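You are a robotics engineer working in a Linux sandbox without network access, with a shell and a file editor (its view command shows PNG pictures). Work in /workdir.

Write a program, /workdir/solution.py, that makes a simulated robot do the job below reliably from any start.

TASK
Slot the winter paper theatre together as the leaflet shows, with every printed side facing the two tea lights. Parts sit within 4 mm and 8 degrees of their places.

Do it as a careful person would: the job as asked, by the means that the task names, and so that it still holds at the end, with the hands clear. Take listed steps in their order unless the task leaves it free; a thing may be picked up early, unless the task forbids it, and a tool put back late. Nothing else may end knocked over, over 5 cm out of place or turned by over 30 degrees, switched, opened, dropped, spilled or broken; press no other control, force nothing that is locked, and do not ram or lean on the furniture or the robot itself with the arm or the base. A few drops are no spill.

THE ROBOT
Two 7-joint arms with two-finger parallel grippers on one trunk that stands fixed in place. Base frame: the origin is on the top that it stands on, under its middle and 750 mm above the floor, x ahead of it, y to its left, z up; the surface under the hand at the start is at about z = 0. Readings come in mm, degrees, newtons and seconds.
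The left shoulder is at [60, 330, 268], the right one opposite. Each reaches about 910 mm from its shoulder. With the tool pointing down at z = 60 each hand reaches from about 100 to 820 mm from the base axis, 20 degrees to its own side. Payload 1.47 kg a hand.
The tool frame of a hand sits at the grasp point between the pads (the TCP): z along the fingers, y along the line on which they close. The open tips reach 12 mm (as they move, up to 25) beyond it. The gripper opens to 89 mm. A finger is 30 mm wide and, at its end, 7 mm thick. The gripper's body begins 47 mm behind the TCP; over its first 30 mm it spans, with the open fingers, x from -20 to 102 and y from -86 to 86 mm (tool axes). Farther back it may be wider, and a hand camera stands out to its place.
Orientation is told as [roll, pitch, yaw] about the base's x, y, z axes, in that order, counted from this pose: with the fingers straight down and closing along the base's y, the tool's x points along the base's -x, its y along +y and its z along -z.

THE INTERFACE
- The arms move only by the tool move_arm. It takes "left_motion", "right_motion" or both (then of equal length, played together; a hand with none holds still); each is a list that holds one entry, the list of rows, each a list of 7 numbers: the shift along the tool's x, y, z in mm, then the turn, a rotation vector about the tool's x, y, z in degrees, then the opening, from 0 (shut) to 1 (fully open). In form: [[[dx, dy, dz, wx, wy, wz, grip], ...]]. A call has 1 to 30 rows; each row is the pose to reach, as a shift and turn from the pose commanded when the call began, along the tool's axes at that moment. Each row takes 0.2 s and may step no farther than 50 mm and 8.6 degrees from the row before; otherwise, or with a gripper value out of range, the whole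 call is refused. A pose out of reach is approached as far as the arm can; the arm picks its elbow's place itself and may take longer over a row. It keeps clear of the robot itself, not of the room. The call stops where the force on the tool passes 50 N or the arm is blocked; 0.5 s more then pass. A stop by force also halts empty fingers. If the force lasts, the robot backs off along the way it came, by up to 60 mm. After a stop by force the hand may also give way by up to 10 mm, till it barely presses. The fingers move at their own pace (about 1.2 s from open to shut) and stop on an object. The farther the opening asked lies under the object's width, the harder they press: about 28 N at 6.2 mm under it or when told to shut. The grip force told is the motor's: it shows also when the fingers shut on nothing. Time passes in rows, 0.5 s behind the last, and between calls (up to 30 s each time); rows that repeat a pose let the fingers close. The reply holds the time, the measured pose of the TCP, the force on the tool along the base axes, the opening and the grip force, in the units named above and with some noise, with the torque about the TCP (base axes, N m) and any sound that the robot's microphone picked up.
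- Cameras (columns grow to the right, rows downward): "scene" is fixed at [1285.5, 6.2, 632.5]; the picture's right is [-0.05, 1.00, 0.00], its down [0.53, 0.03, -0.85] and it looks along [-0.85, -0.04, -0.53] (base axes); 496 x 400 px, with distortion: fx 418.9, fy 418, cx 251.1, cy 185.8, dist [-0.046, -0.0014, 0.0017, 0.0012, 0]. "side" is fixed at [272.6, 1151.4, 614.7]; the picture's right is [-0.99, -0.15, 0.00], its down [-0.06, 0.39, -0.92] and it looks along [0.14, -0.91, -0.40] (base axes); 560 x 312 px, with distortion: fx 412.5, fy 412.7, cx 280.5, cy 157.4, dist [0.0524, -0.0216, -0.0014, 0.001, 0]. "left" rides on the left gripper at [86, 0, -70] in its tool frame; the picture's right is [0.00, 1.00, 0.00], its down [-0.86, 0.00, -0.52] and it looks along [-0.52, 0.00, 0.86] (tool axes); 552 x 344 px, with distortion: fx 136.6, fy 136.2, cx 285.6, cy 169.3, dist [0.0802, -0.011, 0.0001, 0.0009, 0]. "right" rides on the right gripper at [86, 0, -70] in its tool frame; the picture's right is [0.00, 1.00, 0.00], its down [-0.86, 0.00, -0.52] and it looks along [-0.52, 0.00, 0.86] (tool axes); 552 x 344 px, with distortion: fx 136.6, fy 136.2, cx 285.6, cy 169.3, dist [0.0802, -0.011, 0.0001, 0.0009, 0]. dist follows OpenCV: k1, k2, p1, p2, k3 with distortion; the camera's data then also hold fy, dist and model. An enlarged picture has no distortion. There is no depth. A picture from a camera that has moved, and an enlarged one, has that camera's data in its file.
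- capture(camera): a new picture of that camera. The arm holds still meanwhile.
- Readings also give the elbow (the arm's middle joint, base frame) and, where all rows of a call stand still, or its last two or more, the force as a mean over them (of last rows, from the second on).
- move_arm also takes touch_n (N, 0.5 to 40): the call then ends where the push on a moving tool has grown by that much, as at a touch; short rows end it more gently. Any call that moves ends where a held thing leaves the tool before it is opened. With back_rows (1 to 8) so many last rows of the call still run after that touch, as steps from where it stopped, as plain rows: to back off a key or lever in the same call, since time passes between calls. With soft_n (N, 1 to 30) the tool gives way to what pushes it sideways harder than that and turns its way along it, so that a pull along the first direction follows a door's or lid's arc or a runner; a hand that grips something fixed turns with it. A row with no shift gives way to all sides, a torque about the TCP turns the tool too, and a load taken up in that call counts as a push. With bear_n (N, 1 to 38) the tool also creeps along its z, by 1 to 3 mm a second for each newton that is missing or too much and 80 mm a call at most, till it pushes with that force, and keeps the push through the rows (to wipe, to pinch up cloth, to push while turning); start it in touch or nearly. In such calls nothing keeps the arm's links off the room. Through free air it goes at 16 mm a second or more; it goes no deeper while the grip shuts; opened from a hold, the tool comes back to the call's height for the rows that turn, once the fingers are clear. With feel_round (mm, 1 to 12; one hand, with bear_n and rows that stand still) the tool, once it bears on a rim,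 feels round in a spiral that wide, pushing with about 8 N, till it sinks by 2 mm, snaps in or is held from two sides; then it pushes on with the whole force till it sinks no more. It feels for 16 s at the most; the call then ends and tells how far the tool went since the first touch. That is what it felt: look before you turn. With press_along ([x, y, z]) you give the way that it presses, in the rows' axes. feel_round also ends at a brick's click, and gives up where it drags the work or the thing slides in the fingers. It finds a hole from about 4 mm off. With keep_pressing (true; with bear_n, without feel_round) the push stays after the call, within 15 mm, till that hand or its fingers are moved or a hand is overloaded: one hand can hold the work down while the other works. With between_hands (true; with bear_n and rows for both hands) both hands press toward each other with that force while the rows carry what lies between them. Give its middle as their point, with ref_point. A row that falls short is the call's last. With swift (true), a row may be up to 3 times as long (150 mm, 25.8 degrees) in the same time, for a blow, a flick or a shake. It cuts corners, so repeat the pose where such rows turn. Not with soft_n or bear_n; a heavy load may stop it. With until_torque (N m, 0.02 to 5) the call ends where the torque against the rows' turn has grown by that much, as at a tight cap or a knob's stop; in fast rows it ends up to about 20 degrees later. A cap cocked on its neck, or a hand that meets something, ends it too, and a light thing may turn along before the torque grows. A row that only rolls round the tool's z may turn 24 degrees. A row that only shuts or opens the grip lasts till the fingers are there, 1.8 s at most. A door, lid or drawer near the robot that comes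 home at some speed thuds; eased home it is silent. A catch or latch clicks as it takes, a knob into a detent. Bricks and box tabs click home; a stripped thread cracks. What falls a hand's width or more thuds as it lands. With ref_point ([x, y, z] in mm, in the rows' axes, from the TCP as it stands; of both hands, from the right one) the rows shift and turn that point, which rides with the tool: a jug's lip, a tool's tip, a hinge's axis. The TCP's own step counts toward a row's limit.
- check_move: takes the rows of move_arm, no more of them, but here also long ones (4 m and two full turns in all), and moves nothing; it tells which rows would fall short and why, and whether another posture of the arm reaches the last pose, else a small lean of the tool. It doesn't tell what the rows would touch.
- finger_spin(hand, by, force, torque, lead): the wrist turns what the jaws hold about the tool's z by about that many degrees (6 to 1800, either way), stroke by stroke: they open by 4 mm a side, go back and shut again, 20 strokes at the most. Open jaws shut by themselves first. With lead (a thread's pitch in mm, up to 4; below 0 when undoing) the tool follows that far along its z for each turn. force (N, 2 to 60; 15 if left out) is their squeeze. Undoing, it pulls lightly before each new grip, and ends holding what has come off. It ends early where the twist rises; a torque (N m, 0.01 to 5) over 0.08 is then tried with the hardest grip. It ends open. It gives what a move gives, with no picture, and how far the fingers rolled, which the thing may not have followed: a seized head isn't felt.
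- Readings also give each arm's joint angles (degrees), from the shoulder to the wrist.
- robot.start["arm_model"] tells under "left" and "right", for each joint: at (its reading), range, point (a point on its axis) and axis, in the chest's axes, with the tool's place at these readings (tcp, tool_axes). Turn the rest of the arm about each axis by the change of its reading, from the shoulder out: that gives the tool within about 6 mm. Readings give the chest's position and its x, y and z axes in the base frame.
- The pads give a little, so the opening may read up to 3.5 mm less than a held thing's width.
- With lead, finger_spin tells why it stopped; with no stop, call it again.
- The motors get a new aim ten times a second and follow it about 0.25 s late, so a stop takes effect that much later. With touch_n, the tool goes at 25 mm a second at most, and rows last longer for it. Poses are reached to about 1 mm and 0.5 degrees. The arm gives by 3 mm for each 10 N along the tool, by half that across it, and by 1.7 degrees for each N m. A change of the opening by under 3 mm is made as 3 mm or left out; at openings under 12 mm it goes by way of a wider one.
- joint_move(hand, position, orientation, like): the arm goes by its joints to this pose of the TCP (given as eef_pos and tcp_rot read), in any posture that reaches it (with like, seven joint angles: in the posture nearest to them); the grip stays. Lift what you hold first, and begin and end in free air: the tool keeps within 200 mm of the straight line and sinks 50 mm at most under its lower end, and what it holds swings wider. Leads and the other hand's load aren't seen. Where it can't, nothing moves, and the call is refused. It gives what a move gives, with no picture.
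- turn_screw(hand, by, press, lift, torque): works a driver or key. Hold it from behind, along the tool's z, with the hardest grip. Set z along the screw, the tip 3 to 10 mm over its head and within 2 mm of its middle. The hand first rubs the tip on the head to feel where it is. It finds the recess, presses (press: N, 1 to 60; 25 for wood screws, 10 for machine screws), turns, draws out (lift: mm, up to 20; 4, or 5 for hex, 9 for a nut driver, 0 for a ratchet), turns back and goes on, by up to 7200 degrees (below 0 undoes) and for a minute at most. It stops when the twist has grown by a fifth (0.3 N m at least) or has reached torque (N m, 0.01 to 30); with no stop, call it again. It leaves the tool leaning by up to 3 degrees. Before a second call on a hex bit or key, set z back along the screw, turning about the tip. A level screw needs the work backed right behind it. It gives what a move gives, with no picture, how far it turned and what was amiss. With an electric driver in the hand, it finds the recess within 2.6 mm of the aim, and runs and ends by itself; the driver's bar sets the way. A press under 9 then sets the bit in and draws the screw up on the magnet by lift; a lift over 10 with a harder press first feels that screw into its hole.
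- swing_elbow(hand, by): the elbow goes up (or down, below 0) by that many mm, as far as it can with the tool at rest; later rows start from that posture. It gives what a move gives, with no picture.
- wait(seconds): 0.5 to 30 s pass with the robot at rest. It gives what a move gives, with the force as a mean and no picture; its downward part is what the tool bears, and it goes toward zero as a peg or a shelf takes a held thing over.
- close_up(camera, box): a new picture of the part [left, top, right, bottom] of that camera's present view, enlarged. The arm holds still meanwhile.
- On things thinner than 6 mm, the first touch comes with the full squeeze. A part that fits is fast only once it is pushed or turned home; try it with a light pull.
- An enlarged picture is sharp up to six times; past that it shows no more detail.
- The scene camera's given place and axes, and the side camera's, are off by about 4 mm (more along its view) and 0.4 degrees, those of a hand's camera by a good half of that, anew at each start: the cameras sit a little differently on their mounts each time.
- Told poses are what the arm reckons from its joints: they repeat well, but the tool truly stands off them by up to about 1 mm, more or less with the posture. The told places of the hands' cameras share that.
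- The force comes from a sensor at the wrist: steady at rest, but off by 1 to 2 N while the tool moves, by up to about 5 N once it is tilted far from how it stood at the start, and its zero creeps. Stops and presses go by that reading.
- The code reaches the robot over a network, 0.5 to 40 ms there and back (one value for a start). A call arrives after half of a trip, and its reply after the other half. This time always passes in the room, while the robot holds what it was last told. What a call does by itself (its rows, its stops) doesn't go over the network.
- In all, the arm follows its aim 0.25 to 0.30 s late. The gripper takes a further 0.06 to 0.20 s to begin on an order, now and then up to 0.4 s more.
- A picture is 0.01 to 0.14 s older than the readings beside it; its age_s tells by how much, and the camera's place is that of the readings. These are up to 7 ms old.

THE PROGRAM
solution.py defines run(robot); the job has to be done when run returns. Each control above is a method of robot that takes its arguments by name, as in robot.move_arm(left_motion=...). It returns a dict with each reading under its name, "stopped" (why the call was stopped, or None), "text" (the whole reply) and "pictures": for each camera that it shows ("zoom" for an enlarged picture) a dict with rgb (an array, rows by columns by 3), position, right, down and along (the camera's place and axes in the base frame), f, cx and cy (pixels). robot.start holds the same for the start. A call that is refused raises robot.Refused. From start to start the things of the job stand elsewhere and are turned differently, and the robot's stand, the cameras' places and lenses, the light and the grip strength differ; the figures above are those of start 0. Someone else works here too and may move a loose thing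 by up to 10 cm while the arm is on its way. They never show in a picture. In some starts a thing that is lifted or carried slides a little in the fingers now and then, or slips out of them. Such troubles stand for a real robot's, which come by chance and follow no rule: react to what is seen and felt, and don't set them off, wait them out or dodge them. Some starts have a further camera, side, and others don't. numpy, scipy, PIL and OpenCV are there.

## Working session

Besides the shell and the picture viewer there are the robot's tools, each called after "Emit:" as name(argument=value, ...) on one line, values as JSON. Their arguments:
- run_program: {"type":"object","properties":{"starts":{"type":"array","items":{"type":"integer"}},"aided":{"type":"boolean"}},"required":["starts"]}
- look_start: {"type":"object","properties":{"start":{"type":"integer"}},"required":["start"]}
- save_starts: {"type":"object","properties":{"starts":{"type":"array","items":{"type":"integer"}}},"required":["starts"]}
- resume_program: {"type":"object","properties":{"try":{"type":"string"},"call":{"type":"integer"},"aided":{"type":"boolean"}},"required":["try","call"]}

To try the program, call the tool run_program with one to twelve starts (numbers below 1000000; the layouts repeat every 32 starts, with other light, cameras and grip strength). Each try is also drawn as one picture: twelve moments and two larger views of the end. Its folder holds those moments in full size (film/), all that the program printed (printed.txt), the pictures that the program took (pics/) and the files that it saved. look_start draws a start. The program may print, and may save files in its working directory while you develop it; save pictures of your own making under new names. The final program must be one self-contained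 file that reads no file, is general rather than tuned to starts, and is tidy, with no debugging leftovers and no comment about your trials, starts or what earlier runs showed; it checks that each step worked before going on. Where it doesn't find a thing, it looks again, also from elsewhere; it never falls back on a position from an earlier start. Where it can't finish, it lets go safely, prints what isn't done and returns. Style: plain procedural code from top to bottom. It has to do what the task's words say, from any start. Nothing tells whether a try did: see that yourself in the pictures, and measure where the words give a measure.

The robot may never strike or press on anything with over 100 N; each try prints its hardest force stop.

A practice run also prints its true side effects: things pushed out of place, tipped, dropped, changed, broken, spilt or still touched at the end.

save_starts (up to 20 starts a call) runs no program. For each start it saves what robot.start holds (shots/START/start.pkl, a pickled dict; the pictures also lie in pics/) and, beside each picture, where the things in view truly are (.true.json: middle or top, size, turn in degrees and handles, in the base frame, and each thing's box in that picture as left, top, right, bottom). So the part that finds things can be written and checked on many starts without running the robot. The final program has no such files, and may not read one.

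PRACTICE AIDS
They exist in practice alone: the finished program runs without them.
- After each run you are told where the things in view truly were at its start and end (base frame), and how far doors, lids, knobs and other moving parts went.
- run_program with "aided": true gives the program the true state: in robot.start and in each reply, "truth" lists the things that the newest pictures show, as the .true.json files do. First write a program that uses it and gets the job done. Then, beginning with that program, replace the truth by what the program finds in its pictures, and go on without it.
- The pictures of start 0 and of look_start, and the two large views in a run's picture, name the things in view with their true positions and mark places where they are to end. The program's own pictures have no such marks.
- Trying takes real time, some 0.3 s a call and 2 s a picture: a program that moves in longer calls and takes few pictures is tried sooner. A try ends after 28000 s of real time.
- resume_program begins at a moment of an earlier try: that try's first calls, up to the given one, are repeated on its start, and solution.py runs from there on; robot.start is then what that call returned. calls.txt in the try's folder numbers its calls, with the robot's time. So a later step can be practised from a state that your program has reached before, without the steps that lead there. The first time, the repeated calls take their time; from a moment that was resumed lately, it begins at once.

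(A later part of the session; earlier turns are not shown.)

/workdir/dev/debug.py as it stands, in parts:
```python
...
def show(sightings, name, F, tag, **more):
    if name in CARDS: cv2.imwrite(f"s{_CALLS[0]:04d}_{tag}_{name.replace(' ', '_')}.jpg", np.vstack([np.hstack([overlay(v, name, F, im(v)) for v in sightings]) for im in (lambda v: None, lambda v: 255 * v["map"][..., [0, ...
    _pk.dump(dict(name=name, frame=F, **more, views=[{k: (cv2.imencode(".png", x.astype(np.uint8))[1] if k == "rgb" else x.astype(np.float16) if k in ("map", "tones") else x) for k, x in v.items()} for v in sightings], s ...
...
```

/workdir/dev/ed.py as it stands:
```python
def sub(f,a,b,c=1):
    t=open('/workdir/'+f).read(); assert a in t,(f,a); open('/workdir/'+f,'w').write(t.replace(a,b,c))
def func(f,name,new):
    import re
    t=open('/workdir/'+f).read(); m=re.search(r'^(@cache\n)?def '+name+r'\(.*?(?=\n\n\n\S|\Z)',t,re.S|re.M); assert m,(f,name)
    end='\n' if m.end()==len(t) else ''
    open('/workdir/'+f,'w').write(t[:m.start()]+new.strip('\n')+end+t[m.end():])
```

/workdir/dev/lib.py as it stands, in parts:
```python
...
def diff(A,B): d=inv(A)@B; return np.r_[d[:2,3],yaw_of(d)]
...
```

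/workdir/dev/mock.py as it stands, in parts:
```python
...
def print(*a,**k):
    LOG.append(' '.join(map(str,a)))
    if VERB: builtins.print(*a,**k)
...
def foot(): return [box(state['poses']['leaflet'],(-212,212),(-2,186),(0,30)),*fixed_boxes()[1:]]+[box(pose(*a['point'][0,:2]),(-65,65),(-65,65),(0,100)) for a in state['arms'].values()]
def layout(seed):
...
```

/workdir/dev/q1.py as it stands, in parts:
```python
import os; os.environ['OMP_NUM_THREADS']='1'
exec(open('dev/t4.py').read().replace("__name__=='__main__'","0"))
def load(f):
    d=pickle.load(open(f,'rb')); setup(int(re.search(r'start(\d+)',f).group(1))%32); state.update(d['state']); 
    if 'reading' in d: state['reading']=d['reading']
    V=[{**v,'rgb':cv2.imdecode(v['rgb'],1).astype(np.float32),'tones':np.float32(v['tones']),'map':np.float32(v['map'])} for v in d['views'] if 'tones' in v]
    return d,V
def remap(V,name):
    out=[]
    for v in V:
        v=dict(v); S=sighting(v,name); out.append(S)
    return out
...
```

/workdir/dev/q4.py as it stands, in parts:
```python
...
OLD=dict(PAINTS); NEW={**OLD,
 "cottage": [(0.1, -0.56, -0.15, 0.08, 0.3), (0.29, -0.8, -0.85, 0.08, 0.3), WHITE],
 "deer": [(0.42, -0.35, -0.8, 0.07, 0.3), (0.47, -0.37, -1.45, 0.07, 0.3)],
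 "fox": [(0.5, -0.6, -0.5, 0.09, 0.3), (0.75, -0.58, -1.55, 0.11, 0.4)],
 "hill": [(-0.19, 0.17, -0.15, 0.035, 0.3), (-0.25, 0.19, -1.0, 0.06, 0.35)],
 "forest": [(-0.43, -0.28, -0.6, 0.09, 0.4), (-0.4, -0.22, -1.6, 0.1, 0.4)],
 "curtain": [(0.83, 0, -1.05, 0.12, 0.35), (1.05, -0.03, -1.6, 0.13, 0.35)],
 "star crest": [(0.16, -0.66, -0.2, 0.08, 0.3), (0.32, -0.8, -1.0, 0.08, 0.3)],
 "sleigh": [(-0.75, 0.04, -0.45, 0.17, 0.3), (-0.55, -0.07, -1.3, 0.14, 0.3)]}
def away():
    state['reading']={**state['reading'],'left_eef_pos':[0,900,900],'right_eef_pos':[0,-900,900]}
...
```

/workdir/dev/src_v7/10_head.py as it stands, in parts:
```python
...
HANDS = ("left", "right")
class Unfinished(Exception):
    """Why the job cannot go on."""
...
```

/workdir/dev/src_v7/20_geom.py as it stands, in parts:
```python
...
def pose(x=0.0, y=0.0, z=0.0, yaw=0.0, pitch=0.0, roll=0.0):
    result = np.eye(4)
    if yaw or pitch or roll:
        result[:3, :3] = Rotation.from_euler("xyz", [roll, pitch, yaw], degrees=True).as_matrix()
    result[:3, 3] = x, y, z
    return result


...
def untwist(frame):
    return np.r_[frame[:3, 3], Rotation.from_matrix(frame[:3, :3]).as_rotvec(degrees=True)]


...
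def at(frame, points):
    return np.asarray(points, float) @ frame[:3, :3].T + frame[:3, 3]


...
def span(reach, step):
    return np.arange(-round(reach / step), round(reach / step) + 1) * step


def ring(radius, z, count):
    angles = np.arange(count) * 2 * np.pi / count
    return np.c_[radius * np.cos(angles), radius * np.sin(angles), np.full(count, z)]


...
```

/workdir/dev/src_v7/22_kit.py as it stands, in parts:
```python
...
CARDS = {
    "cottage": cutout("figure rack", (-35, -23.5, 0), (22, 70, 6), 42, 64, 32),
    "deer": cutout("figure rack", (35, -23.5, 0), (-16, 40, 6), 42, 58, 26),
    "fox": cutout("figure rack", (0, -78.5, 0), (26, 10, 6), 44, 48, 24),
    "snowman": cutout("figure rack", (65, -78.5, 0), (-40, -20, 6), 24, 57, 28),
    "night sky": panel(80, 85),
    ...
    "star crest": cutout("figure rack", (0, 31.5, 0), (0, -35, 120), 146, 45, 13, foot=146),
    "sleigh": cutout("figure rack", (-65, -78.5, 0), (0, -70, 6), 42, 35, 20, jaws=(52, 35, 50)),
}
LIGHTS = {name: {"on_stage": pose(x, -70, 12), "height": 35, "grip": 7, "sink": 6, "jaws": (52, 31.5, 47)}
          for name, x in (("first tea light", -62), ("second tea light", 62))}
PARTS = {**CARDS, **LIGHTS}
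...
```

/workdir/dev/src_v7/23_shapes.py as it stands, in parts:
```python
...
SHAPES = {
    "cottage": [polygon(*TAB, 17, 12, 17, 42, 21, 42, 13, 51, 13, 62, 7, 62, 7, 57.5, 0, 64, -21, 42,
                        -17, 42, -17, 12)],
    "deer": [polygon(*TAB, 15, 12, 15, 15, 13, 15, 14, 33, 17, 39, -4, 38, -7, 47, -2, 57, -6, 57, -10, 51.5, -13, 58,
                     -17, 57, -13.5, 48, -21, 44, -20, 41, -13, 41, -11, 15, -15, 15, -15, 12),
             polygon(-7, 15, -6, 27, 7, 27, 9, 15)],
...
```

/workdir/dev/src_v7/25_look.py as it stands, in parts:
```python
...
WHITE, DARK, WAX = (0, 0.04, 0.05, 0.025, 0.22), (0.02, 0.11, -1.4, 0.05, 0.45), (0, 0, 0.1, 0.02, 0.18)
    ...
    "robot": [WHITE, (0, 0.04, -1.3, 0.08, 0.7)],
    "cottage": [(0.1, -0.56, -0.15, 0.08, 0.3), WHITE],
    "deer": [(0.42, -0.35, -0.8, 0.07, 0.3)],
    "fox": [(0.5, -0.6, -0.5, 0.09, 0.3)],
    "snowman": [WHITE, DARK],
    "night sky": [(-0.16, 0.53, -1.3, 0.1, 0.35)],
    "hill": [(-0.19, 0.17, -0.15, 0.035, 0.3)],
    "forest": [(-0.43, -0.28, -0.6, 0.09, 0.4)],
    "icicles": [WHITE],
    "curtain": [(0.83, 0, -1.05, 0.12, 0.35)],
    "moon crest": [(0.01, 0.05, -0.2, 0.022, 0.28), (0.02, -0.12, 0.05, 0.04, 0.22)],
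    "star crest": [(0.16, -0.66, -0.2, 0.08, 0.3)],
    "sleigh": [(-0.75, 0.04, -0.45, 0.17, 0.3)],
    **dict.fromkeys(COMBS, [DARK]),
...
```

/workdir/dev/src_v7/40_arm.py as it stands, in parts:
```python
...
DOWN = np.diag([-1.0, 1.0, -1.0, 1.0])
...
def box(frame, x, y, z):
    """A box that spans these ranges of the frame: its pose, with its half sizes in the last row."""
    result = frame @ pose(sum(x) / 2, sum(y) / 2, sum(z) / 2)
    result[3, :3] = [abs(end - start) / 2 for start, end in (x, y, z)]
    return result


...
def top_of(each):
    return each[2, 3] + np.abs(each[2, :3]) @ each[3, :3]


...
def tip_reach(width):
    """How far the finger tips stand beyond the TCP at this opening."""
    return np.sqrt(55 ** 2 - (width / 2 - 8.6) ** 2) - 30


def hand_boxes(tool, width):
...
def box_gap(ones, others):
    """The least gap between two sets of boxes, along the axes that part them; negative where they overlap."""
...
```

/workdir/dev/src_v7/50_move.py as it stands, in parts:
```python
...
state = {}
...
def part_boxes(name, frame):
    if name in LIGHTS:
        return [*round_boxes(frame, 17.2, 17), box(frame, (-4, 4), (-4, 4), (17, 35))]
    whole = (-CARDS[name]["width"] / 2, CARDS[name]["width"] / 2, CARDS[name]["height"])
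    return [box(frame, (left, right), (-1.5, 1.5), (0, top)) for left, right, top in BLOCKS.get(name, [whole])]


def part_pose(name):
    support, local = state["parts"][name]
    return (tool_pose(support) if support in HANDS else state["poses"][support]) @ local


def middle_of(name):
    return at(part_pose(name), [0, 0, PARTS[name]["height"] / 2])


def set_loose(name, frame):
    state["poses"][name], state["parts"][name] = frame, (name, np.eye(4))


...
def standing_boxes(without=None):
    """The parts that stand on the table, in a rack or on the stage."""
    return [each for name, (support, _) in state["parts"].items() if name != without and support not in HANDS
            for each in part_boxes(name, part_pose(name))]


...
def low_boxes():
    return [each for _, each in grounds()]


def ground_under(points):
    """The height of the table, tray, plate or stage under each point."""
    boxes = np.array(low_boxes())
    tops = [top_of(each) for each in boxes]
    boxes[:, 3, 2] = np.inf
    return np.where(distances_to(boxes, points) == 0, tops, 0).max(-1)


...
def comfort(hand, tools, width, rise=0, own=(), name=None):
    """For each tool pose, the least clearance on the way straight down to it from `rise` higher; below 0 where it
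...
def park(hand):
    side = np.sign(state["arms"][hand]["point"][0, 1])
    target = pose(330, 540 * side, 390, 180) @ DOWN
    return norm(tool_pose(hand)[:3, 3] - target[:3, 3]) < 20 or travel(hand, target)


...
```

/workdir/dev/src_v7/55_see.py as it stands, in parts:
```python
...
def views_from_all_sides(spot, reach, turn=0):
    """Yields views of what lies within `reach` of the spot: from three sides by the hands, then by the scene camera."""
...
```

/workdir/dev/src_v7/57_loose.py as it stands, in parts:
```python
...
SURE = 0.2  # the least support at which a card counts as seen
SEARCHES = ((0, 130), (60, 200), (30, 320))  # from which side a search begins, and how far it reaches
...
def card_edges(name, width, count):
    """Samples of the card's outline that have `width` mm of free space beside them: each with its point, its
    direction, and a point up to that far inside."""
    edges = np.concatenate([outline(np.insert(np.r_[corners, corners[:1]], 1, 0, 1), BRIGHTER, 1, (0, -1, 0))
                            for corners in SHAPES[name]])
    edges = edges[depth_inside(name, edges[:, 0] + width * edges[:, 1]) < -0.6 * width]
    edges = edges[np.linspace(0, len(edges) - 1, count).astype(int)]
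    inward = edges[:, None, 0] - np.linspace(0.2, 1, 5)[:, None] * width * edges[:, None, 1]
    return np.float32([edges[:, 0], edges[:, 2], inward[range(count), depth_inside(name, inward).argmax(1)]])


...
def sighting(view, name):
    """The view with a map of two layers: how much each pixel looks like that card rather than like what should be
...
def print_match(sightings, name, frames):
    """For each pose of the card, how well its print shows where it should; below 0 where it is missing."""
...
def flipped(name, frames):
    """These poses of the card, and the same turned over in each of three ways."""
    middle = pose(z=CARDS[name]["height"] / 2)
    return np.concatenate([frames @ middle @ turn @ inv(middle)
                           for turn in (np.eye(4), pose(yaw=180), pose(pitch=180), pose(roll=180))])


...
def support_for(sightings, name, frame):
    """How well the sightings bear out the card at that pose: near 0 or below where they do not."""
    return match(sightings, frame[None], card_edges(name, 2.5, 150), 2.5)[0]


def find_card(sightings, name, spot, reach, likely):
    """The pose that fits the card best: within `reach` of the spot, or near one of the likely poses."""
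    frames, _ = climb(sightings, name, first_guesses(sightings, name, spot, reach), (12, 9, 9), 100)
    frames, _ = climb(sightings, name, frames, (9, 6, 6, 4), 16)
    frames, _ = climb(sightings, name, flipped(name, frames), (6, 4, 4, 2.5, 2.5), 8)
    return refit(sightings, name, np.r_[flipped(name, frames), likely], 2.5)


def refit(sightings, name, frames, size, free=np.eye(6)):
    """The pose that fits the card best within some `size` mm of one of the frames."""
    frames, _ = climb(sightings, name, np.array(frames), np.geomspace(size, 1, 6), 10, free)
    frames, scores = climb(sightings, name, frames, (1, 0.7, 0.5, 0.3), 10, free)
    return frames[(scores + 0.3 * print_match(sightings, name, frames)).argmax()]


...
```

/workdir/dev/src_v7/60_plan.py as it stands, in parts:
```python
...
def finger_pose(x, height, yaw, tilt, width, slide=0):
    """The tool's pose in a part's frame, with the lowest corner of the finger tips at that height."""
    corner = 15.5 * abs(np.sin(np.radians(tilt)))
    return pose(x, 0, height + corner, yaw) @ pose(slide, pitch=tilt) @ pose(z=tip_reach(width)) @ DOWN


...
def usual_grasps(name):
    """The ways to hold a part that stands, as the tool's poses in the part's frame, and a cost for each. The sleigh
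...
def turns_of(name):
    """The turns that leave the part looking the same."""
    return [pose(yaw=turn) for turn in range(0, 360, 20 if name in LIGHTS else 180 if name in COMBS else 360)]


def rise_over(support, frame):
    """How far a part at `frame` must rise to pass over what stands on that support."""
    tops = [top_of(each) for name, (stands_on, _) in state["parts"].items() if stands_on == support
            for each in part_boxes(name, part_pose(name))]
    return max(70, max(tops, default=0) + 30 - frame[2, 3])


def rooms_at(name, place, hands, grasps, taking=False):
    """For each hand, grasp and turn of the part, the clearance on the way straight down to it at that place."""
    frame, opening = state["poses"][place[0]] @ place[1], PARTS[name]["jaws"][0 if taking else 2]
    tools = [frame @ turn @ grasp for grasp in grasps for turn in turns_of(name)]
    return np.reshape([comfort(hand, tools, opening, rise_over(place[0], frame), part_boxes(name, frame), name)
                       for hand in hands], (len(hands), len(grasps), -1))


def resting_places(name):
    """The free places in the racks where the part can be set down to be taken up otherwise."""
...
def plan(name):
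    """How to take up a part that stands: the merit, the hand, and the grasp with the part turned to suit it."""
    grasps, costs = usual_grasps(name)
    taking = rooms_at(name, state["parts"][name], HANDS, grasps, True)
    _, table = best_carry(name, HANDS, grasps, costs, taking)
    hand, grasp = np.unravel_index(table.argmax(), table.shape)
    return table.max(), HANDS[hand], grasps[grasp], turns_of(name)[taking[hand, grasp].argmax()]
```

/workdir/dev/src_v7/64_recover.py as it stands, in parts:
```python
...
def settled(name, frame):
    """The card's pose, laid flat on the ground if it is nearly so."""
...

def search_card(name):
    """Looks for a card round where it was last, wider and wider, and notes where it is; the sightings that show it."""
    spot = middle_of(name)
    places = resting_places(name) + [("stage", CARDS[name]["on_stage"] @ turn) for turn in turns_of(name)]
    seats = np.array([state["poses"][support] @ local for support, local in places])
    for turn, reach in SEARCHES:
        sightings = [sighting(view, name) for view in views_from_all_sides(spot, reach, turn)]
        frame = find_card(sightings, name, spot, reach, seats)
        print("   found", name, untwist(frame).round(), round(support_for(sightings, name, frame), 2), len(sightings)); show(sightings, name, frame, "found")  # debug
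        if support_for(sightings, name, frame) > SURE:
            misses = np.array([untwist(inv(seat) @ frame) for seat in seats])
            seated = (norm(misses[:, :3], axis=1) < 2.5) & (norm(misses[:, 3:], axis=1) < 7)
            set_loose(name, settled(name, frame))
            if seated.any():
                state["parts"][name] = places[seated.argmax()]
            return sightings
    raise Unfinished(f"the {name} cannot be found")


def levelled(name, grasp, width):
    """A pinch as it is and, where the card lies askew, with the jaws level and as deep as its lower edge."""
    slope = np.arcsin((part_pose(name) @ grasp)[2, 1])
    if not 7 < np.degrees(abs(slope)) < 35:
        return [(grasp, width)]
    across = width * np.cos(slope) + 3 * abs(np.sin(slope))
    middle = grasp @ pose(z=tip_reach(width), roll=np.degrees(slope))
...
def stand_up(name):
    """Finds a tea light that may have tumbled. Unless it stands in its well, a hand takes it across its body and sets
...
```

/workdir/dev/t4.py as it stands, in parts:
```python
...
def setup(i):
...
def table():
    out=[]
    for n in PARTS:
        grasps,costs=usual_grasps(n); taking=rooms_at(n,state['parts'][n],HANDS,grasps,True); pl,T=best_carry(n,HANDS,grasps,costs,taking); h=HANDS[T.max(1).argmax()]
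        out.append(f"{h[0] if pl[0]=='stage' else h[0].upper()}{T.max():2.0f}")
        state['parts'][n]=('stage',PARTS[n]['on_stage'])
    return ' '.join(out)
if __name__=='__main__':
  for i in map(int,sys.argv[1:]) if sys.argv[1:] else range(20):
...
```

View /workdir/v/a.png

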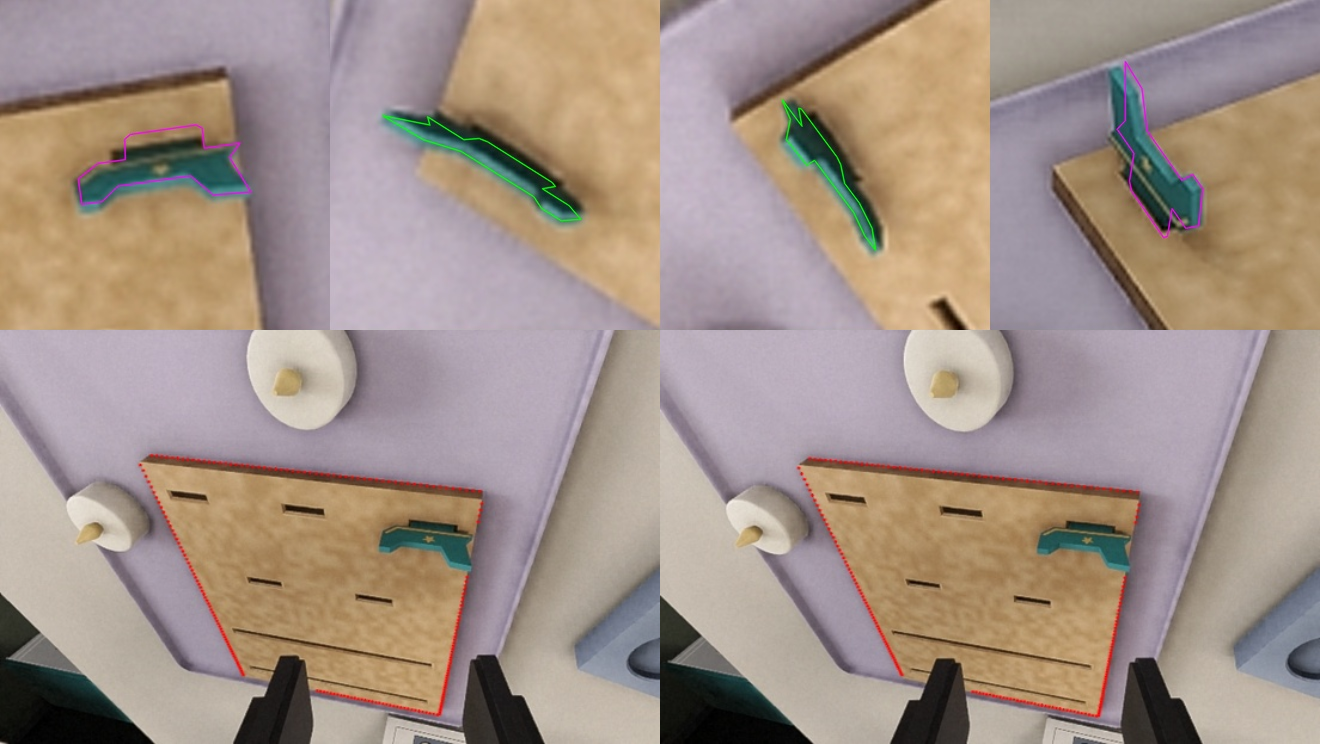

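```bash
cd /workdir && cat > dev/q5.py <<'E'
exec(open('dev/t4.py').read().replace("__name__=='__main__'","0"))
setup(27); print(SHAPES['sleigh'][0].round(1).tolist())
def G(tilt,slide,grip=20): return pose(2.3,0,25,pitch=-13.2)@pose(z=-25)@finger_pose(0,grip,90,tilt,39,slide)
S=state['poses']['stage']
for n in list(PARTS)[:13]: state['parts'][n]=('stage',PARTS[n]['on_stage'])
for tilt,slide in ((-16,5),(-20,6),(-20,9),(-24,9),(-29,9),(-35,9),(-20,7),(-24,7),(-29,7),(-20,4)):
    g=G(tilt,slide); out=[]
    for x0,zs in ((-17,np.arange(12,35.1,.5)),(21,np.arange(12,30.1,.5))):
        P=at(inv(g),np.c_[0*zs+x0,0*zs,zs]); ok=(np.abs(P[:,0])<15)&(P[:,2]<tip_reach(39)); out.append(f"z {zs[ok].min():.0f}-{zs[ok].max():.0f} toolx {P[ok,0].min():.1f}..{P[ok,0].max():.1f}" if ok.any() else 'none')
    T=S@CARDS['sleigh']['on_stage']@g; B=hand_boxes(T,50); W=standing_boxes('sleigh')
    print(tilt,slide,untwist(g@DOWN).round(),out,'gap body',box_gap(B[:4],W).round(1),'fingers',box_gap(B[4:],W).round(1),'ground',box_gap(B[4:],low_boxes()).round(1),'rack',box_gap(hand_boxes(CARDS['sleigh']['in_rack']@g,52)[4:],[box(np.eye(4),(-200,200),(-200,200),(0,13))]).round(1))
E
python dev/q5.py
```

```text
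[[-10.0, 12.0], [-10.0, 2.0], [-8.5, 0.0], [8.5, 0.0], [10.0, 2.0], [10.0, 12.0], [17.0, 12.0], [22.0, 18.0], [21.0, 30.0], [16.0, 30.0], [12.0, 24.0], [-6.0, 24.0], [-11.0, 34.0], [-20.0, 35.0], [-16.0, 18.0], [-19.0, 12.0]]
-16 5 [ -3.  -2.  47.   2. -23.  91.] ['z 18-35 toolx 0.7..5.1', 'z 28-30 toolx 4.4..5.1'] gap body 0.8 fingers 14.0 ground 2.1 rack 6.2
-20 6 [ -3.  -2.  47.   5. -26.  91.] ['z 19-35 toolx 0.9..6.2', 'z 28-30 toolx 5.5..6.4'] gap body 7.9 fingers 13.4 ground 2.1 rack 6.2
-20 9 [ -3.   1.  47.   5. -26.  91.] ['z 18-35 toolx 3.7..9.6', 'z 26-30 toolx 8.4..9.5'] gap body 4.9 fingers 10.4 ground 2.1 rack 6.2
-24 9 [ -3.  -1.  48.   9. -29.  91.] ['z 18-35 toolx 3.0..9.7', 'z 27-30 toolx 8.5..9.7'] gap body 10.2 fingers 10.9 ground 2.1 rack 6.1
-29 9 [ -3.  -3.  48.  13. -33.  91.] ['z 18-35 toolx 2.2..10.3', 'z 27-30 toolx 8.8..10.2'] gap body 17.1 fingers 11.6 ground 2.0 rack 6.1
-35 9 [ -3.  -5.  48.  17. -38.  91.] ['z 18-35 toolx 1.5..11.0', 'z 27-30 toolx 9.3..10.9'] gap body 25.5 fingers 12.6 ground 2.0 rack 6.0
-20 7 [ -3.  -1.  47.   5. -26.  91.] ['z 18-35 toolx 1.8..7.3', 'z 28-30 toolx 6.5..7.3'] gap body 6.9 fingers 12.4 ground 2.1 rack 6.2
-24 7 [ -3.  -3.  48.   9. -29.  91.] ['z 19-35 toolx 1.2..7.5', 'z 28-30 toolx 6.7..7.5'] gap body 12.1 fingers 12.9 ground 2.1 rack 6.1
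-29 7 [ -3.  -5.  48.  13. -33.  91.] ['z 20-35 toolx 0.5..7.8', 'z 28-30 toolx 7.1..8.0'] gap body 18.5 fingers 13.6 ground 2.0 rack 6.1
-20 4 [ -3.  -4.  47.   5. -26.  91.] ['z 20-35 toolx -1.0..4.2', 'z 28-30 toolx 3.7..4.2'] gap body 9.9 fingers 15.4 ground 2.1 rack 6.2
```

```bash
cd /workdir && python - <<'E'
import sys; sys.path.insert(0,'dev')
from ed import sub,func
sub('src/22_kit.py','42, 35, 20, jaws','42, 35, 18.8, jaws')
for a,b in (('"cottage": [(0.1, -0.56, -0.15, 0.08, 0.3), WHITE]','"cottage": [(0.1, -0.56, -0.15, 0.08, 0.3), (0.29, -0.8, -0.85, 0.08, 0.3), WHITE]'),
 ('"deer": [(0.42, -0.35, -0.8, 0.07, 0.3)]','"deer": [(0.42, -0.35, -0.8, 0.07, 0.3), (0.47, -0.37, -1.45, 0.07, 0.3)]'),
 ('"fox": [(0.5, -0.6, -0.5, 0.09, 0.3)]','"fox": [(0.5, -0.6, -0.5, 0.09, 0.3), (0.75, -0.58, -1.55, 0.11, 0.4)]'),
 ('"hill": [(-0.19, 0.17, -0.15, 0.035, 0.3)]','"hill": [(-0.19, 0.17, -0.15, 0.035, 0.3), (-0.25, 0.19, -1.0, 0.06, 0.35)]'),
 ('"forest": [(-0.43, -0.28, -0.6, 0.09, 0.4)]','"forest": [(-0.43, -0.28, -0.6, 0.09, 0.4), (-0.4, -0.22, -1.6, 0.1, 0.4)]'),
 ('"curtain": [(0.83, 0, -1.05, 0.12, 0.35)]','"curtain": [(0.83, 0, -1.05, 0.12, 0.35), (1.05, -0.03, -1.6, 0.13, 0.35)]'),
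 ('"star crest": [(0.16, -0.66, -0.2, 0.08, 0.3)]','"star crest": [(0.16, -0.66, -0.2, 0.08, 0.3), (0.32, -0.8, -1.0, 0.08, 0.3)]'),
 ('"sleigh": [(-0.75, 0.04, -0.45, 0.17, 0.3)]','"sleigh": [(-0.75, 0.04, -0.45, 0.17, 0.3), (-0.55, -0.07, -1.3, 0.14, 0.3)]')):
    sub('src/25_look.py',a,b)
sub('src/57_loose.py','''    return refit(sightings, name, np.r_[flipped(name, frames), likely], 2.5)''','''    best = refit(sightings, name, np.r_[flipped(name, frames), likely], 2.5)
    return refit(sightings, name, flipped(name, best[None]), 1)''')
func('src/64_recover.py','search_card','''def search_card(name):
    """Looks for a card round where it was last, wider and wider, and notes where it is; the sightings that show it.
    Where no one search is sure, all their views together may still bear out one of their poses."""
    spot, seen, frames = middle_of(name), [], []
    places = resting_places(name) + [("stage", CARDS[name]["on_stage"] @ turn) for turn in turns_of(name)]
    seats = np.array([state["poses"][support] @ local for support, local in places])
    for turn, reach in SEARCHES:
        sightings = [sighting(view, name) for view in views_from_all_sides(spot, reach, turn)]
        frame = find_card(sightings, name, spot, reach, seats)
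        print("   found", name, untwist(frame).round(), round(support_for(sightings, name, frame), 2), len(sightings)); show(sightings, name, frame, "found")  # debug
        if support_for(sightings, name, frame) > SURE:
            break
        seen, frames = seen + sightings, frames + [frame]
    else:
        sightings, frame = seen, refit(seen, name, frames, 2.5)
        print("   pooled", name, untwist(frame).round(), round(support_for(sightings, name, frame), 2))  # debug
        if support_for(sightings, name, frame) < SURE / 3:
            raise Unfinished(f"the {name} cannot be found")
    misses = np.array([untwist(inv(seat) @ frame) for seat in seats])
    seated = (norm(misses[:, :3], axis=1) < 2.5) & (norm(misses[:, 3:], axis=1) < 7)
    set_loose(name, settled(name, frame))
    if seated.any():
        state["parts"][name] = places[seated.argmax()]
    return sightings
''')
E
sed -n 40,46p src/25_look.py; ./build.sh; cat > dev/q6.py <<'E'
exec(open('dev/q4.py').read().replace("'q4' in","'zz' in"))
for f in ['042_start70/s0759_found_star_crest','049_start137/s0358_found_curtain','049_start145/s0132_found_cottage','041_start35/s0521_found_star_crest','041_start35/s0350_found_curtain']:
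    d,V=load('runs/'+f+'.pkl'); n=d['name']; F=d['frame']; away(); S=remap(V,n); seats=np.array([state['poses'][s]@l for s,l in resting_places(n)])
    G=find_card(S,n,at(F,[0,0,20]),130,seats); m=untwist(inv(F)@G); print(f,round(support_for(S,n,G),2),norm(m[:3]).round(1),norm(m[3:]).round(),print_match(S,n,flipped(n,G[None])[:2]).round(2),[round(support_for(S,n,g),2) for g in flipped(n,G[None])[:2]])
seen=[];frames=[]
for k in ('0105','0118','0133'):
    d,V=load(f'runs/049_start129/s{k}_found_cottage.pkl'); away(); seen+=remap(V,'cottage'); frames.append(d['frame'])
G=refit(seen,'cottage',frames,2.5); print(untwist(G).round(1),[round(support_for(seen,'cottage',g),2) for g in [G]+frames])
E
timeout 500 python dev/q6.py | sed 's/np.float32//g'
```

```text
NIGHT_SKY_MARK = ("navy", 0.25, grid(span(60, 20), [80], [92, 108]))

# The tones in which each thing shows, lit or in shade: mean, and the spreads of the colour and of the brightness.
WHITE, DARK, WAX = (0, 0.04, 0.05, 0.025, 0.22), (0.02, 0.11, -1.4, 0.05, 0.45), (0, 0, 0.1, 0.02, 0.18)
PAINTS = {
    "table": [(0, 0, 0, 0.015, 0.07), (0.005, -0.01, -0.25, 0.02, 0.25)],
    "stage": [(-0.09, 0.15, -0.17, 0.02, 0.2), DARK],
2306 solution.py
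042_start70/s0759_found_star_crest 0.4 7.5 180.0 [-0.04 -0.09] [(0.4), (0.4)]
049_start137/s0358_found_curtain 0.4 0.2 0.0 [-0.06 -0.07] [(0.4), (0.4)]
049_start145/s0132_found_cottage 0.3 1.7 2.0 [ 0.13 -0.04] [(0.3), (0.26)]
041_start35/s0521_found_star_crest 0.53 2.2 2.0 [ 0.   -0.03] [(0.53), (0.53)]
041_start35/s0350_found_curtain 0.59 0.4 0.0 [0.24 0.  ] [(0.59), (0.59)]
[504.9 239.2   3.    2.4  -1.2  92.3] [(0.19), (0.19), (0.06), (0.18)]
```

```bash
cd /workdir && python - <<'E'
import sys; sys.path.insert(0,'dev')
from ed import sub,func
sub('src/57_loose.py','''    """The pose that fits the card best within some `size` mm of one of the frames."""''','''    """The pose that fits the card best within some `size` mm of one of the frames; in doubt, it faces as before."""''')
sub('src/57_loose.py','''    return frames[(scores + 0.3 * print_match(sightings, name, frames)).argmax()]''','''    as_before = frames[:, :3, 1] @ part_pose(name)[:3, 1]
    return frames[(scores + 0.3 * print_match(sightings, name, frames) + 0.012 * as_before).argmax()]''')
E
./build.sh; timeout 300 python dev/q6.py | sed 's/np.float32//g' | head -3; cat > dev/q7.py <<'E'
"""fallen light: how often is there a grasp?  q7.py a:b"""
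exec(open('dev/mock.py').read())
import collections
def ready(seed):
    layout(seed); [park(h) for h in HANDS]
    if seed in SH: state['poses']['stage']=state['poses']['stage']@pose(*SH[seed][:2],0,SH[seed][2])
    for n in list(PARTS)[:14]: state['parts'][n]=('stage',PARTS[n]['on_stage'])
SH={3:(-10,34,0),9:(9,34,0),10:(11,34,0),17:(45,1,22),21:(-19,26,0),27:(-21,24,0),31:(10,33,0)}
def sample_fall(rng,n,start):
    """lands near the carry path; pushed off low obstacles"""
    goal=at(state['poses']['stage'],PARTS[n]['on_stage'][:3,3]); tilt=rng.choice([0,92,135],p=[.45,.35,.2])
    p=start+(goal-start)*rng.uniform(0,1.05); p[:2]+=rng.normal(0,35,2); yaw=rng.uniform(0,360)*(tilt>0)
    for k in range(400):
        q=p.copy(); q[:2]+=rng.normal(0,1,2)*k*.25; g=ground_under(q+ring(15,0,8))
        if np.ptp(g)>0: continue
        F=pose(*q[:2],g[0]+{0:9,92:18.6,135:19.6}[tilt],yaw,tilt)@pose(z=-9)
        if box_gap(part_boxes(n,F),standing_boxes(n)+foot()+[b for b in low_boxes() if top_of(b)>g[0]+1])>0.5: return tilt,F
    return None,None
if 'q7' in sys.argv[0]:
  C=collections.Counter(); bad=[]
  for seed in range(*map(int,sys.argv[1].split(':'))):
    rng=np.random.default_rng(seed)
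    for k in range(8):
        ready(seed); n=list(LIGHTS)[k%2]
        if k%2: state['parts']['first tea light']=('stage',PARTS['first tea light']['on_stage'])
        tilt,F=sample_fall(rng,n,part_pose(n)[:3,3].copy())
        if F is None: continue
        def search_fallen_light(name): set_loose(name,F); return True
        LOG.clear(); set_loose(n,F); usual=tilt==0 and plan(n)[0]>-3
        try: stand_up(n); su=True
        except Unfinished: su=False
        C[int(tilt),bool(usual),su]+=1
        if not(usual or su): builtins.print(seed,k,tilt,'stage',diff(state['poses']['stage'],F).round()[:2],'leaf',diff(state['poses']['leaflet'],F).round()[:2],'z',ground_under(F[:3,3]),[l for l in LOG if 'stand' in l][0][-40:],flush=True); bad.append((seed,k,F))
  builtins.print(sorted(C.items())); pickle.dump(bad,open(f'dev/badlights{sys.argv[1][:1]}.pkl','wb'))
E
(timeout 900 python dev/q7.py 0:16 > /tmp/q0.txt 2>&1 &); (timeout 900 python dev/q7.py 16:32 > /tmp/q1.txt 2>&1 &) ; for i in $(seq 50); do pgrep -f q7.py >/dev/null || break; sleep 10; done; cat /tmp/q0.txt /tmp/q1.txt | cut -c1-220
```

```text
2307 solution.py
042_start70/s0759_found_star_crest 0.4 7.3 1.0 [-0.09 -0.03] [(0.4), (0.4)]
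049_start137/s0358_found_curtain 0.4 0.4 180.0 [-0.06 -0.06] [(0.4), (0.4)]
049_start145/s0132_found_cottage 0.3 1.7 2.0 [ 0.13 -0.04] [(0.3), (0.26)]
0 0 92 stage [  0. 164.] leaf [ 131. -297.] z 0.0 first tea light -104.0 -105.0 61.0 stage
0 1 92 stage [-44. 136.] leaf [ 120. -246.] z 0.0  second tea light -104.0 97.5 -2.0 stage
0 5 135 stage [-76. 367.] leaf [ 348. -299.] z 5.0 second tea light -108.0 -45.0 -5.0 stage
0 6 135 stage [-131.   26.] leaf [  50. -125.] z 0.0  first tea light -105.0 -82.5 -6.0 stage
```

```bash
cd /workdir && pkill -f q7.py; cat /tmp/q0.txt /tmp/q1.txt | cut -c1-150; cat > dev/q8.py <<'E'
exec(open('dev/q7.py').read().replace("'q7' in","'zz' in"))
rng=np.random.default_rng(0); ready(0); n='first tea light'; tilt,F=sample_fall(rng,n,part_pose(n)[:3,3].copy()); set_loose(n,F)
leans=span(105,7.5); tool=pose(z=tip_reach(37)-4)@DOWN
grasps=np.array([pose(z=9,pitch=l)@tool for l in leans]); up=np.array([pose(z=17,pitch=l)@tool for l in np.clip(leans,-55,55)])
t=time.time(); T=rooms_at(n,state['parts'][n],HANDS,grasps,True); builtins.print(F[:3,3].round(),time.time()-t,'\n',T.max(2).round().astype(int))
for rest in resting_places(n)[::3]:
    t=time.time(); R=rooms_at(n,rest,HANDS,up[[0,8,10,14,18,20,28]]); builtins.print(rest[0],R.max(2).round().astype(int).tolist(),round(time.time()-t,1))
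E
timeout 300 python dev/q8.py
```

```text
0 0 92 stage [  0. 164.] leaf [ 131. -297.] z 0.0 first tea light -104.0 -105.0 61.0 stage
0 1 92 stage [-44. 136.] leaf [ 120. -246.] z 0.0  second tea light -104.0 97.5 -2.0 stage
0 5 135 stage [-76. 367.] leaf [ 348. -299.] z 5.0 second tea light -108.0 -45.0 -5.0 stage
0 6 135 stage [-131.   26.] leaf [  50. -125.] z 0.0  first tea light -105.0 -82.5 -6.0 stage
[402. 112.  19.] 2.3581416606903076 
 [[ 61  45  18  -7  -6  -7  -7  -7  -8  -9  -9  -9  -6  -9 -43  -9  -6 -29  -9  -9 -22  -8 -12 -12  -6  -7  -8 -69  -8]
 [ 34  34  18 -18  -8  -6 -51 -33 -25 -11 -16 -13  -6  -7 -11  -7  -6 -13 -16 -11 -25 -33 -51  -6  -8 -18 -11 -40 -54]]
figure rack [[-46, 18, 81, 32, 54, 41, 26], [-12, 4, 45, 45, 45, 37, 44]] 1.0
figure rack [[-7, 18, 51, -4, 30, 27, 14], [-8, 10, 39, 1, 14, 36, 32]] 0.9
panel rack [[-9, -30, -198, -592, -198, -30, -9], [-5, 18, 19, 4, 19, 20, 24]] 0.4
panel rack [[-8, 38, 69, -35, 69, 69, 66], [-9, 18, 35, 32, 35, 37, 29]] 0.7
figure rack [[-15, 21, 73, 22, 49, 36, 23], [-6, 21, 46, 47, 46, 47, 42]] 0.9
```

```bash
cd /workdir && cat > dev/q9.py <<'E'
exec(open('dev/q7.py').read().replace("'q7' in","'zz' in"))
def options(n):
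    F=part_pose(n); leans=span(105,7.5); tool=pose(z=tip_reach(37)-4)@DOWN
    G=np.array([pose(z=9,pitch=l)@tool for l in leans]); T=np.array([F@t@g for g in G for t in turns_of(n)]); T=T[T[:,2,2]<-.5]
    return max(comfort(h,T,52,rise_over(n,F),part_boxes(n,F),n).max() for h in HANDS)
if 'q9' in sys.argv[0]:
  C=collections.Counter(); bad=[]
  for seed in range(*map(int,sys.argv[1].split(':'))):
    rng=np.random.default_rng(seed); ready(seed); P0=dict(state['parts']); Q0=dict(state['poses'])
    for k in range(8):
        state['parts']=dict(P0); state['poses']=dict(Q0); n=list(LIGHTS)[k%2]
        if k%2: state['parts']['first tea light']=('stage',PARTS['first tea light']['on_stage'])
        tilt,F=sample_fall(rng,n,part_pose(n)[:3,3].copy())
        if F is None: continue
        set_loose(n,F); usual=tilt==0 and rooms_at(n,state['parts'][n],HANDS,usual_grasps(n)[0],True).max()>0; r=options(n)
        C[int(tilt),int(usual),int(r>0)]+=1
        if not(usual or r>0): builtins.print(seed,k,tilt,'stage',diff(state['poses']['stage'],F).round()[:2],'leaf',diff(state['poses']['leaflet'],F).round()[:2],'z',ground_under(F[:3,3]),round(r),flush=True); bad.append((seed,k,F))
  builtins.print(sorted(C.items())); pickle.dump(bad,open(f'dev/badlights{sys.argv[1][:1]}.pkl','wb'))
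E
(timeout 900 python dev/q9.py 0:16 > /tmp/q0.txt 2>&1 &); (timeout 900 python dev/q9.py 16:32 > /tmp/q1.txt 2>&1 &) ; for i in $(seq 55); do sleep 10; pgrep -f q9.py >/dev/null || break; done; cat /tmp/q0.txt /tmp/q1.txt | sed 's/\. */ /g; s/\[ */[/g' | cut -c1-220
```

```text
0 1 92 stage [-44 136 ] leaf [120 -246 ] z 0 0 -2
0 5 135 stage [-76 367 ] leaf [348 -299 ] z 5 0 -5
0 6 135 stage [-131 26 ] leaf [50 -125 ] z 0 0 -6
3 1 0 stage [-45 126 ] leaf [27 -335 ] z 0 0 -6
5 0 135 stage [-100 -125 ] leaf [156 -184 ] z 0 0 -5
5 2 135 stage [-64 -74 ] leaf [95 -196 ] z 18 0 -10
6 4 92 stage [-76 -68 ] leaf [80 -151 ] z 18 0 -6
7 0 92 stage [-37 -59 ] leaf [-13 -140 ] z 18 0 -8
7 1 135 stage [-18 -119 ] leaf [-18 -77 ] z 0 0 0
8 5 0 stage [38 -59 ] leaf [-67 -177 ] z 18 0 -5
9 0 135 stage [100 245 ] leaf [192 -28 ] z 0 0 -13
10 3 135 stage [34 -63 ] leaf [-28 -127 ] z 18 0 -9
10 4 92 stage [-87 -73 ] leaf [93 -115 ] z 18 0 -6
11 2 92 stage [-54 -61 ] leaf [3 -114 ] z 17 999999999999996 -6
12 3 0 stage [118 -84 ] leaf [86 -22 ] z 0 0 0
13 0 135 stage [-51 -68 ] leaf [-109 -157 ] z 17 999999999999996 -7
13 2 0 stage [-125 77 ] leaf [17 -55 ] z 0 0 -5
13 3 0 stage [39 -57 ] leaf [-80 -243 ] z 17 999999999999996 -5
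13 5 92 stage [47 -68 ] leaf [-89 -254 ] z 17 999999999999996 -5
13 6 92 stage [-121 73 ] leaf [14 -60 ] z 0 0 -5
14 0 135 stage [-73 -85 ] leaf [5 -208 ] z 17 999999999999996 -15
14 5 135 stage [63 -139 ] leaf [33 -65 ] z 0 0 -5
15 5 92 stage [67 -49 ] leaf [-76 -145 ] z 18 0 -5
[((0, 0, 0), 5), ((0, 0, 1), 1), ((0, 1, 0), 3), ((0, 1, 1), 45), ((92, 0, 0), 8), ((92, 0, 1), 36), ((135, 0, 0), 10), ((135, 0, 1), 20)]
17 4 135 stage [-77 -66 ] leaf [-124 -66 ] z 18 0 -5
18 4 135 stage [-122 -37 ] leaf [-88 -322 ] z 0 0 -9
19 4 135 stage [-70 -87 ] leaf [25 -291 ] z 18 0 -8
21 1 0 stage [45 -69 ] leaf [30 -126 ] z 18 0 -5
22 1 135 stage [2 424 ] leaf [424 -242 ] z 5 0 -3
22 2 135 stage [41 191 ] leaf [188 -228 ] z 0 0 -7
23 0 92 stage [-59 -53 ] leaf [-2 -117 ] z 18 0 -5
23 7 92 stage [-43 113 ] leaf [63 -270 ] z 0 0 -6
24 3 135 stage [48 150 ] leaf [58 -265 ] z 0 0 -8
24 6 92 stage [-66 -70 ] leaf [-103 -75 ] z 18 0 -5
24 7 92 stage [33 -58 ] leaf [-129 -172 ] z 18 0 -6
26 4 92 stage [-127 -40 ] leaf [-43 -24 ] z 0 0 -6
27 2 135 stage [-120 -65 ] leaf [123 -170 ] z 0 0 -7
28 0 135 stage [-76 -58 ] leaf [-63 -92 ] z 18 0 -7
28 2 135 stage [-43 -89 ] leaf [-94 -123 ] z 18 0 -6
30 6 135 stage [-43 -122 ] leaf [33 -258 ] z 0 0 -7
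[((0, 0, 0), 1), ((0, 1, 0), 2), ((0, 1, 1), 49), ((92, 0, 0), 5), ((92, 0, 1), 46), ((135, 0, 0), 10), ((135, 0, 1), 15)]
```

```bash
cd /workdir && for r in 041_start47 049_start159 049_start128 049_start141; do echo "## $r"; grep -A40 "Slipped.*light" runs/$r/log.txt | sed '/==\|lean moon/q' | grep -v "measure stage\|leans\|measure figure\|measure panel\|refused" | sed 's/ \+/ /g; s/\. */ /g; s/\(first\|second\) tea light//' | cut -c1-100 | head -24; done; grep -h Slipped runs/04[0-9]*/printed.txt | sort | uniq -c; ls -d runs/04[0-4]_* runs/046* runs/049* | wc -l
```

```text
## 041_start47
 798 Slipped out of the fingers: the  
 802 light  [300 276 3 ] 0 67
 802  left merit 28 grasp [ -0 -12 35 16 -16 89 ]
 806 measure  [0 92 0 57 0 01] 0 85 48
 808 measure  [0 16 0 15 0 ] 0 81 48
 811 gripped [-0 1 0 5 -0 5 -0 1 0 2 0 1] 35 7 10 5
 814 [ lifted [-0 3 1 5 -0 4] yaw 35 tilt 0 ] w 35 7 call 814
 814 deliver  left stage [ 62 -70 ] [[22 ]]
 825 [ near [-0 3 1 -0 4] yaw 35 tilt 0 ] w 35 7 call 825
 826 lowered [ 0 6 -0 6 -0 6 0 -0 0 1] short 0 3 [-0 2, -0 7, 1 4]
 828 [ placed [-0 1 -0 1 0 4] yaw 35 tilt 0 ] w 46 4 call 828
 833 measure  [-5 79 -7 72 5 98] 0 56 48
 833 NOT IN PLACE 
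 855 fallen  [ 459 -150 16 0 0 0 ] 0 1 47
 855 stand up  5 0 -15 0 10 0 figure rack
 863 gripped 35 7
 875 [ near [ 0 8 -0 3 3] yaw -45 tilt 0 ] w 35 7 call 875
 876 lowered [1 5 0 2 3 2 0 0 1 0 1] short -3 5 [-0 2, -0 2, 1 1]
 878 [ placed [-0 4 0 1 -0 3] yaw -44 tilt 0 ] w 45 6 call 878
 883 measure  [ 0 13 -0 88 -0 ] 0 86 48
 883  left merit 28 grasp [ -0 -12 35 16 -16 89 ]
 892 gripped [-0 4 -0 2 0 3 0 1 -0 1 0 1] 35 7 13 0
 895 [ lifted [ 0 3 -0 1 -0 6] yaw 56 tilt 0 ] w 35 7 call 895
 895 deliver  left stage [ 62 -70 ] [[22 ]]
## 049_start159
 649 Slipped out of the fingers: the  
 656 light  [703 -89 3 ] 0 12
 659 light  [461 281 3 ] 0 12
 662 light  [679 -54 3 ] 0 11
 665 light  [328 13 3 ] 0 13
 668 light  [ 265 -109 3 ] 0 14
 671 light  [328 13 3 ] 0 13
 677 light  [ 589 -268 3 ] 0 33
 680 light  [ 248 -208 3 ] 0 32
 683 light  [ 247 -199 3 ] 0 24
 686 light  [ 624 -791 3 ] 0 23
 689 light  [ 599 -785 3 ] 0 23
 692 light  [ 452 -355 3 ] 0 11
 708 fallen  [649 5 29 104 94 -47 ] 131 1 31
 708 stand up  2 0 105 0 8 0 figure rack
 713 gripped 36 5
 725 [ near [-4 7 0 3 3 ] yaw 177 tilt 54 ] w 36 5 call 725
 727 bore 3 8
 728 swayed 3 9
 729 swayed 3 2
 729 lowered [ 2 9 -1 2 -1 4 0 3 0 4 -0 1] short 3 2 [2 1, 0 8, 5 0]
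 731 [ placed [15 4 0 0 6] yaw -175 tilt 0 ] w 47 3 call 731
 736 measure  [-0 67 13 84 -0 ] 0 11 48
 736 NOT IN PLACE 
## 049_start128
 581 Slipped out of the fingers: the  
 585 light  [455 124 3 ] 0 65
 585  right merit 28 grasp [ -0 -12 35 16 -16 89 ]
 595 measure  [-1 9 1 69 0 ] 0 85 48
 597 measure  [ 0 29 -0 2 0 02] 0 85 48
 600 gripped [ 0 2 -0 6 -0 2 -0 1 -0 4 0 1] 35 2 10 5
 603 [ lifted [ 0 5 -0 5 -0 4] yaw -45 tilt 0 ] w 35 2 call 603
 603 deliver  right stage [-62 -70 ] [[22 ]]
 614 [ near [-0 3 -1 2 -0 4] yaw -44 tilt 0 ] w 35 2 call 614
 616 bore 0 2
 616 lowered [-0 -0 3 -0 2 0 0 1 0 1] short 0 2 [-2 6, -0 3, 4 9]
 618 [ placed [ 0 1 -1 3 0 5] yaw -45 tilt 0 ] w 45 4 call 618
 623 measure  [ 0 76 -0 31 -0 01] 0 8 48
 623 ==  call 623 t 1007 2
## 049_start141
 757 Slipped out of the fingers: the  
 764 light  [565 -83 3 ] 0 71
 764  right merit 28 grasp [ -0 -12 35 16 -16 89 ]
 774 measure  [-1 34 2 66 -0 01] 0 86 48
 776 measure  [0 05 0 56 0 ] 0 81 48
 779 gripped [ 0 3 -0 3 0 2 -0 3 -0 3 0 1] 35 3 8 8
 782 [ lifted [-1 4 3 1 -0 2] yaw -85 tilt 0 ] w 35 3 call 782
 782 deliver  right stage [ 62 -70 ] [[22 ]]
 793 [ near [ 1 2 -0 7 0 1] yaw -85 tilt 1 ] w 35 3 call 793
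 795 bore 0 6
 795 lowered [ 0 -0 4 -0 6 0 1 0 1 0 ] short 0 6 [-0 8, -1 3, 3 3]
 797 [ placed [ 1 2 -1 5 -0 2] yaw -85 tilt 0 ] w 45 9 call 797
 802 measure  [ 0 47 -0 63 0 46] 0 83 48
 813 lean moon crest [0 0 ] 0 6
      5 Slipped out of the fingers: the cottage.
      5 Slipped out of the fingers: the curtain.
      2 Slipped out of the fingers: the deer.
      2 Slipped out of the fingers: the first comb.
      7 Slipped out of the fingers: the first tea light.
      1 Slipped out of the fingers: the fox.
      2 Slipped out of the fingers: the moon crest.
      1 Slipped out of the fingers: the night sky.
      1 Slipped out of the fingers: the second comb.
      6 Slipped out of the fingers: the second tea light.
      2 Slipped out of the fingers: the sleigh.
      2 Slipped out of the fingers: the snowman.
      3 Slipped out of the fingers: the star crest.
50
```

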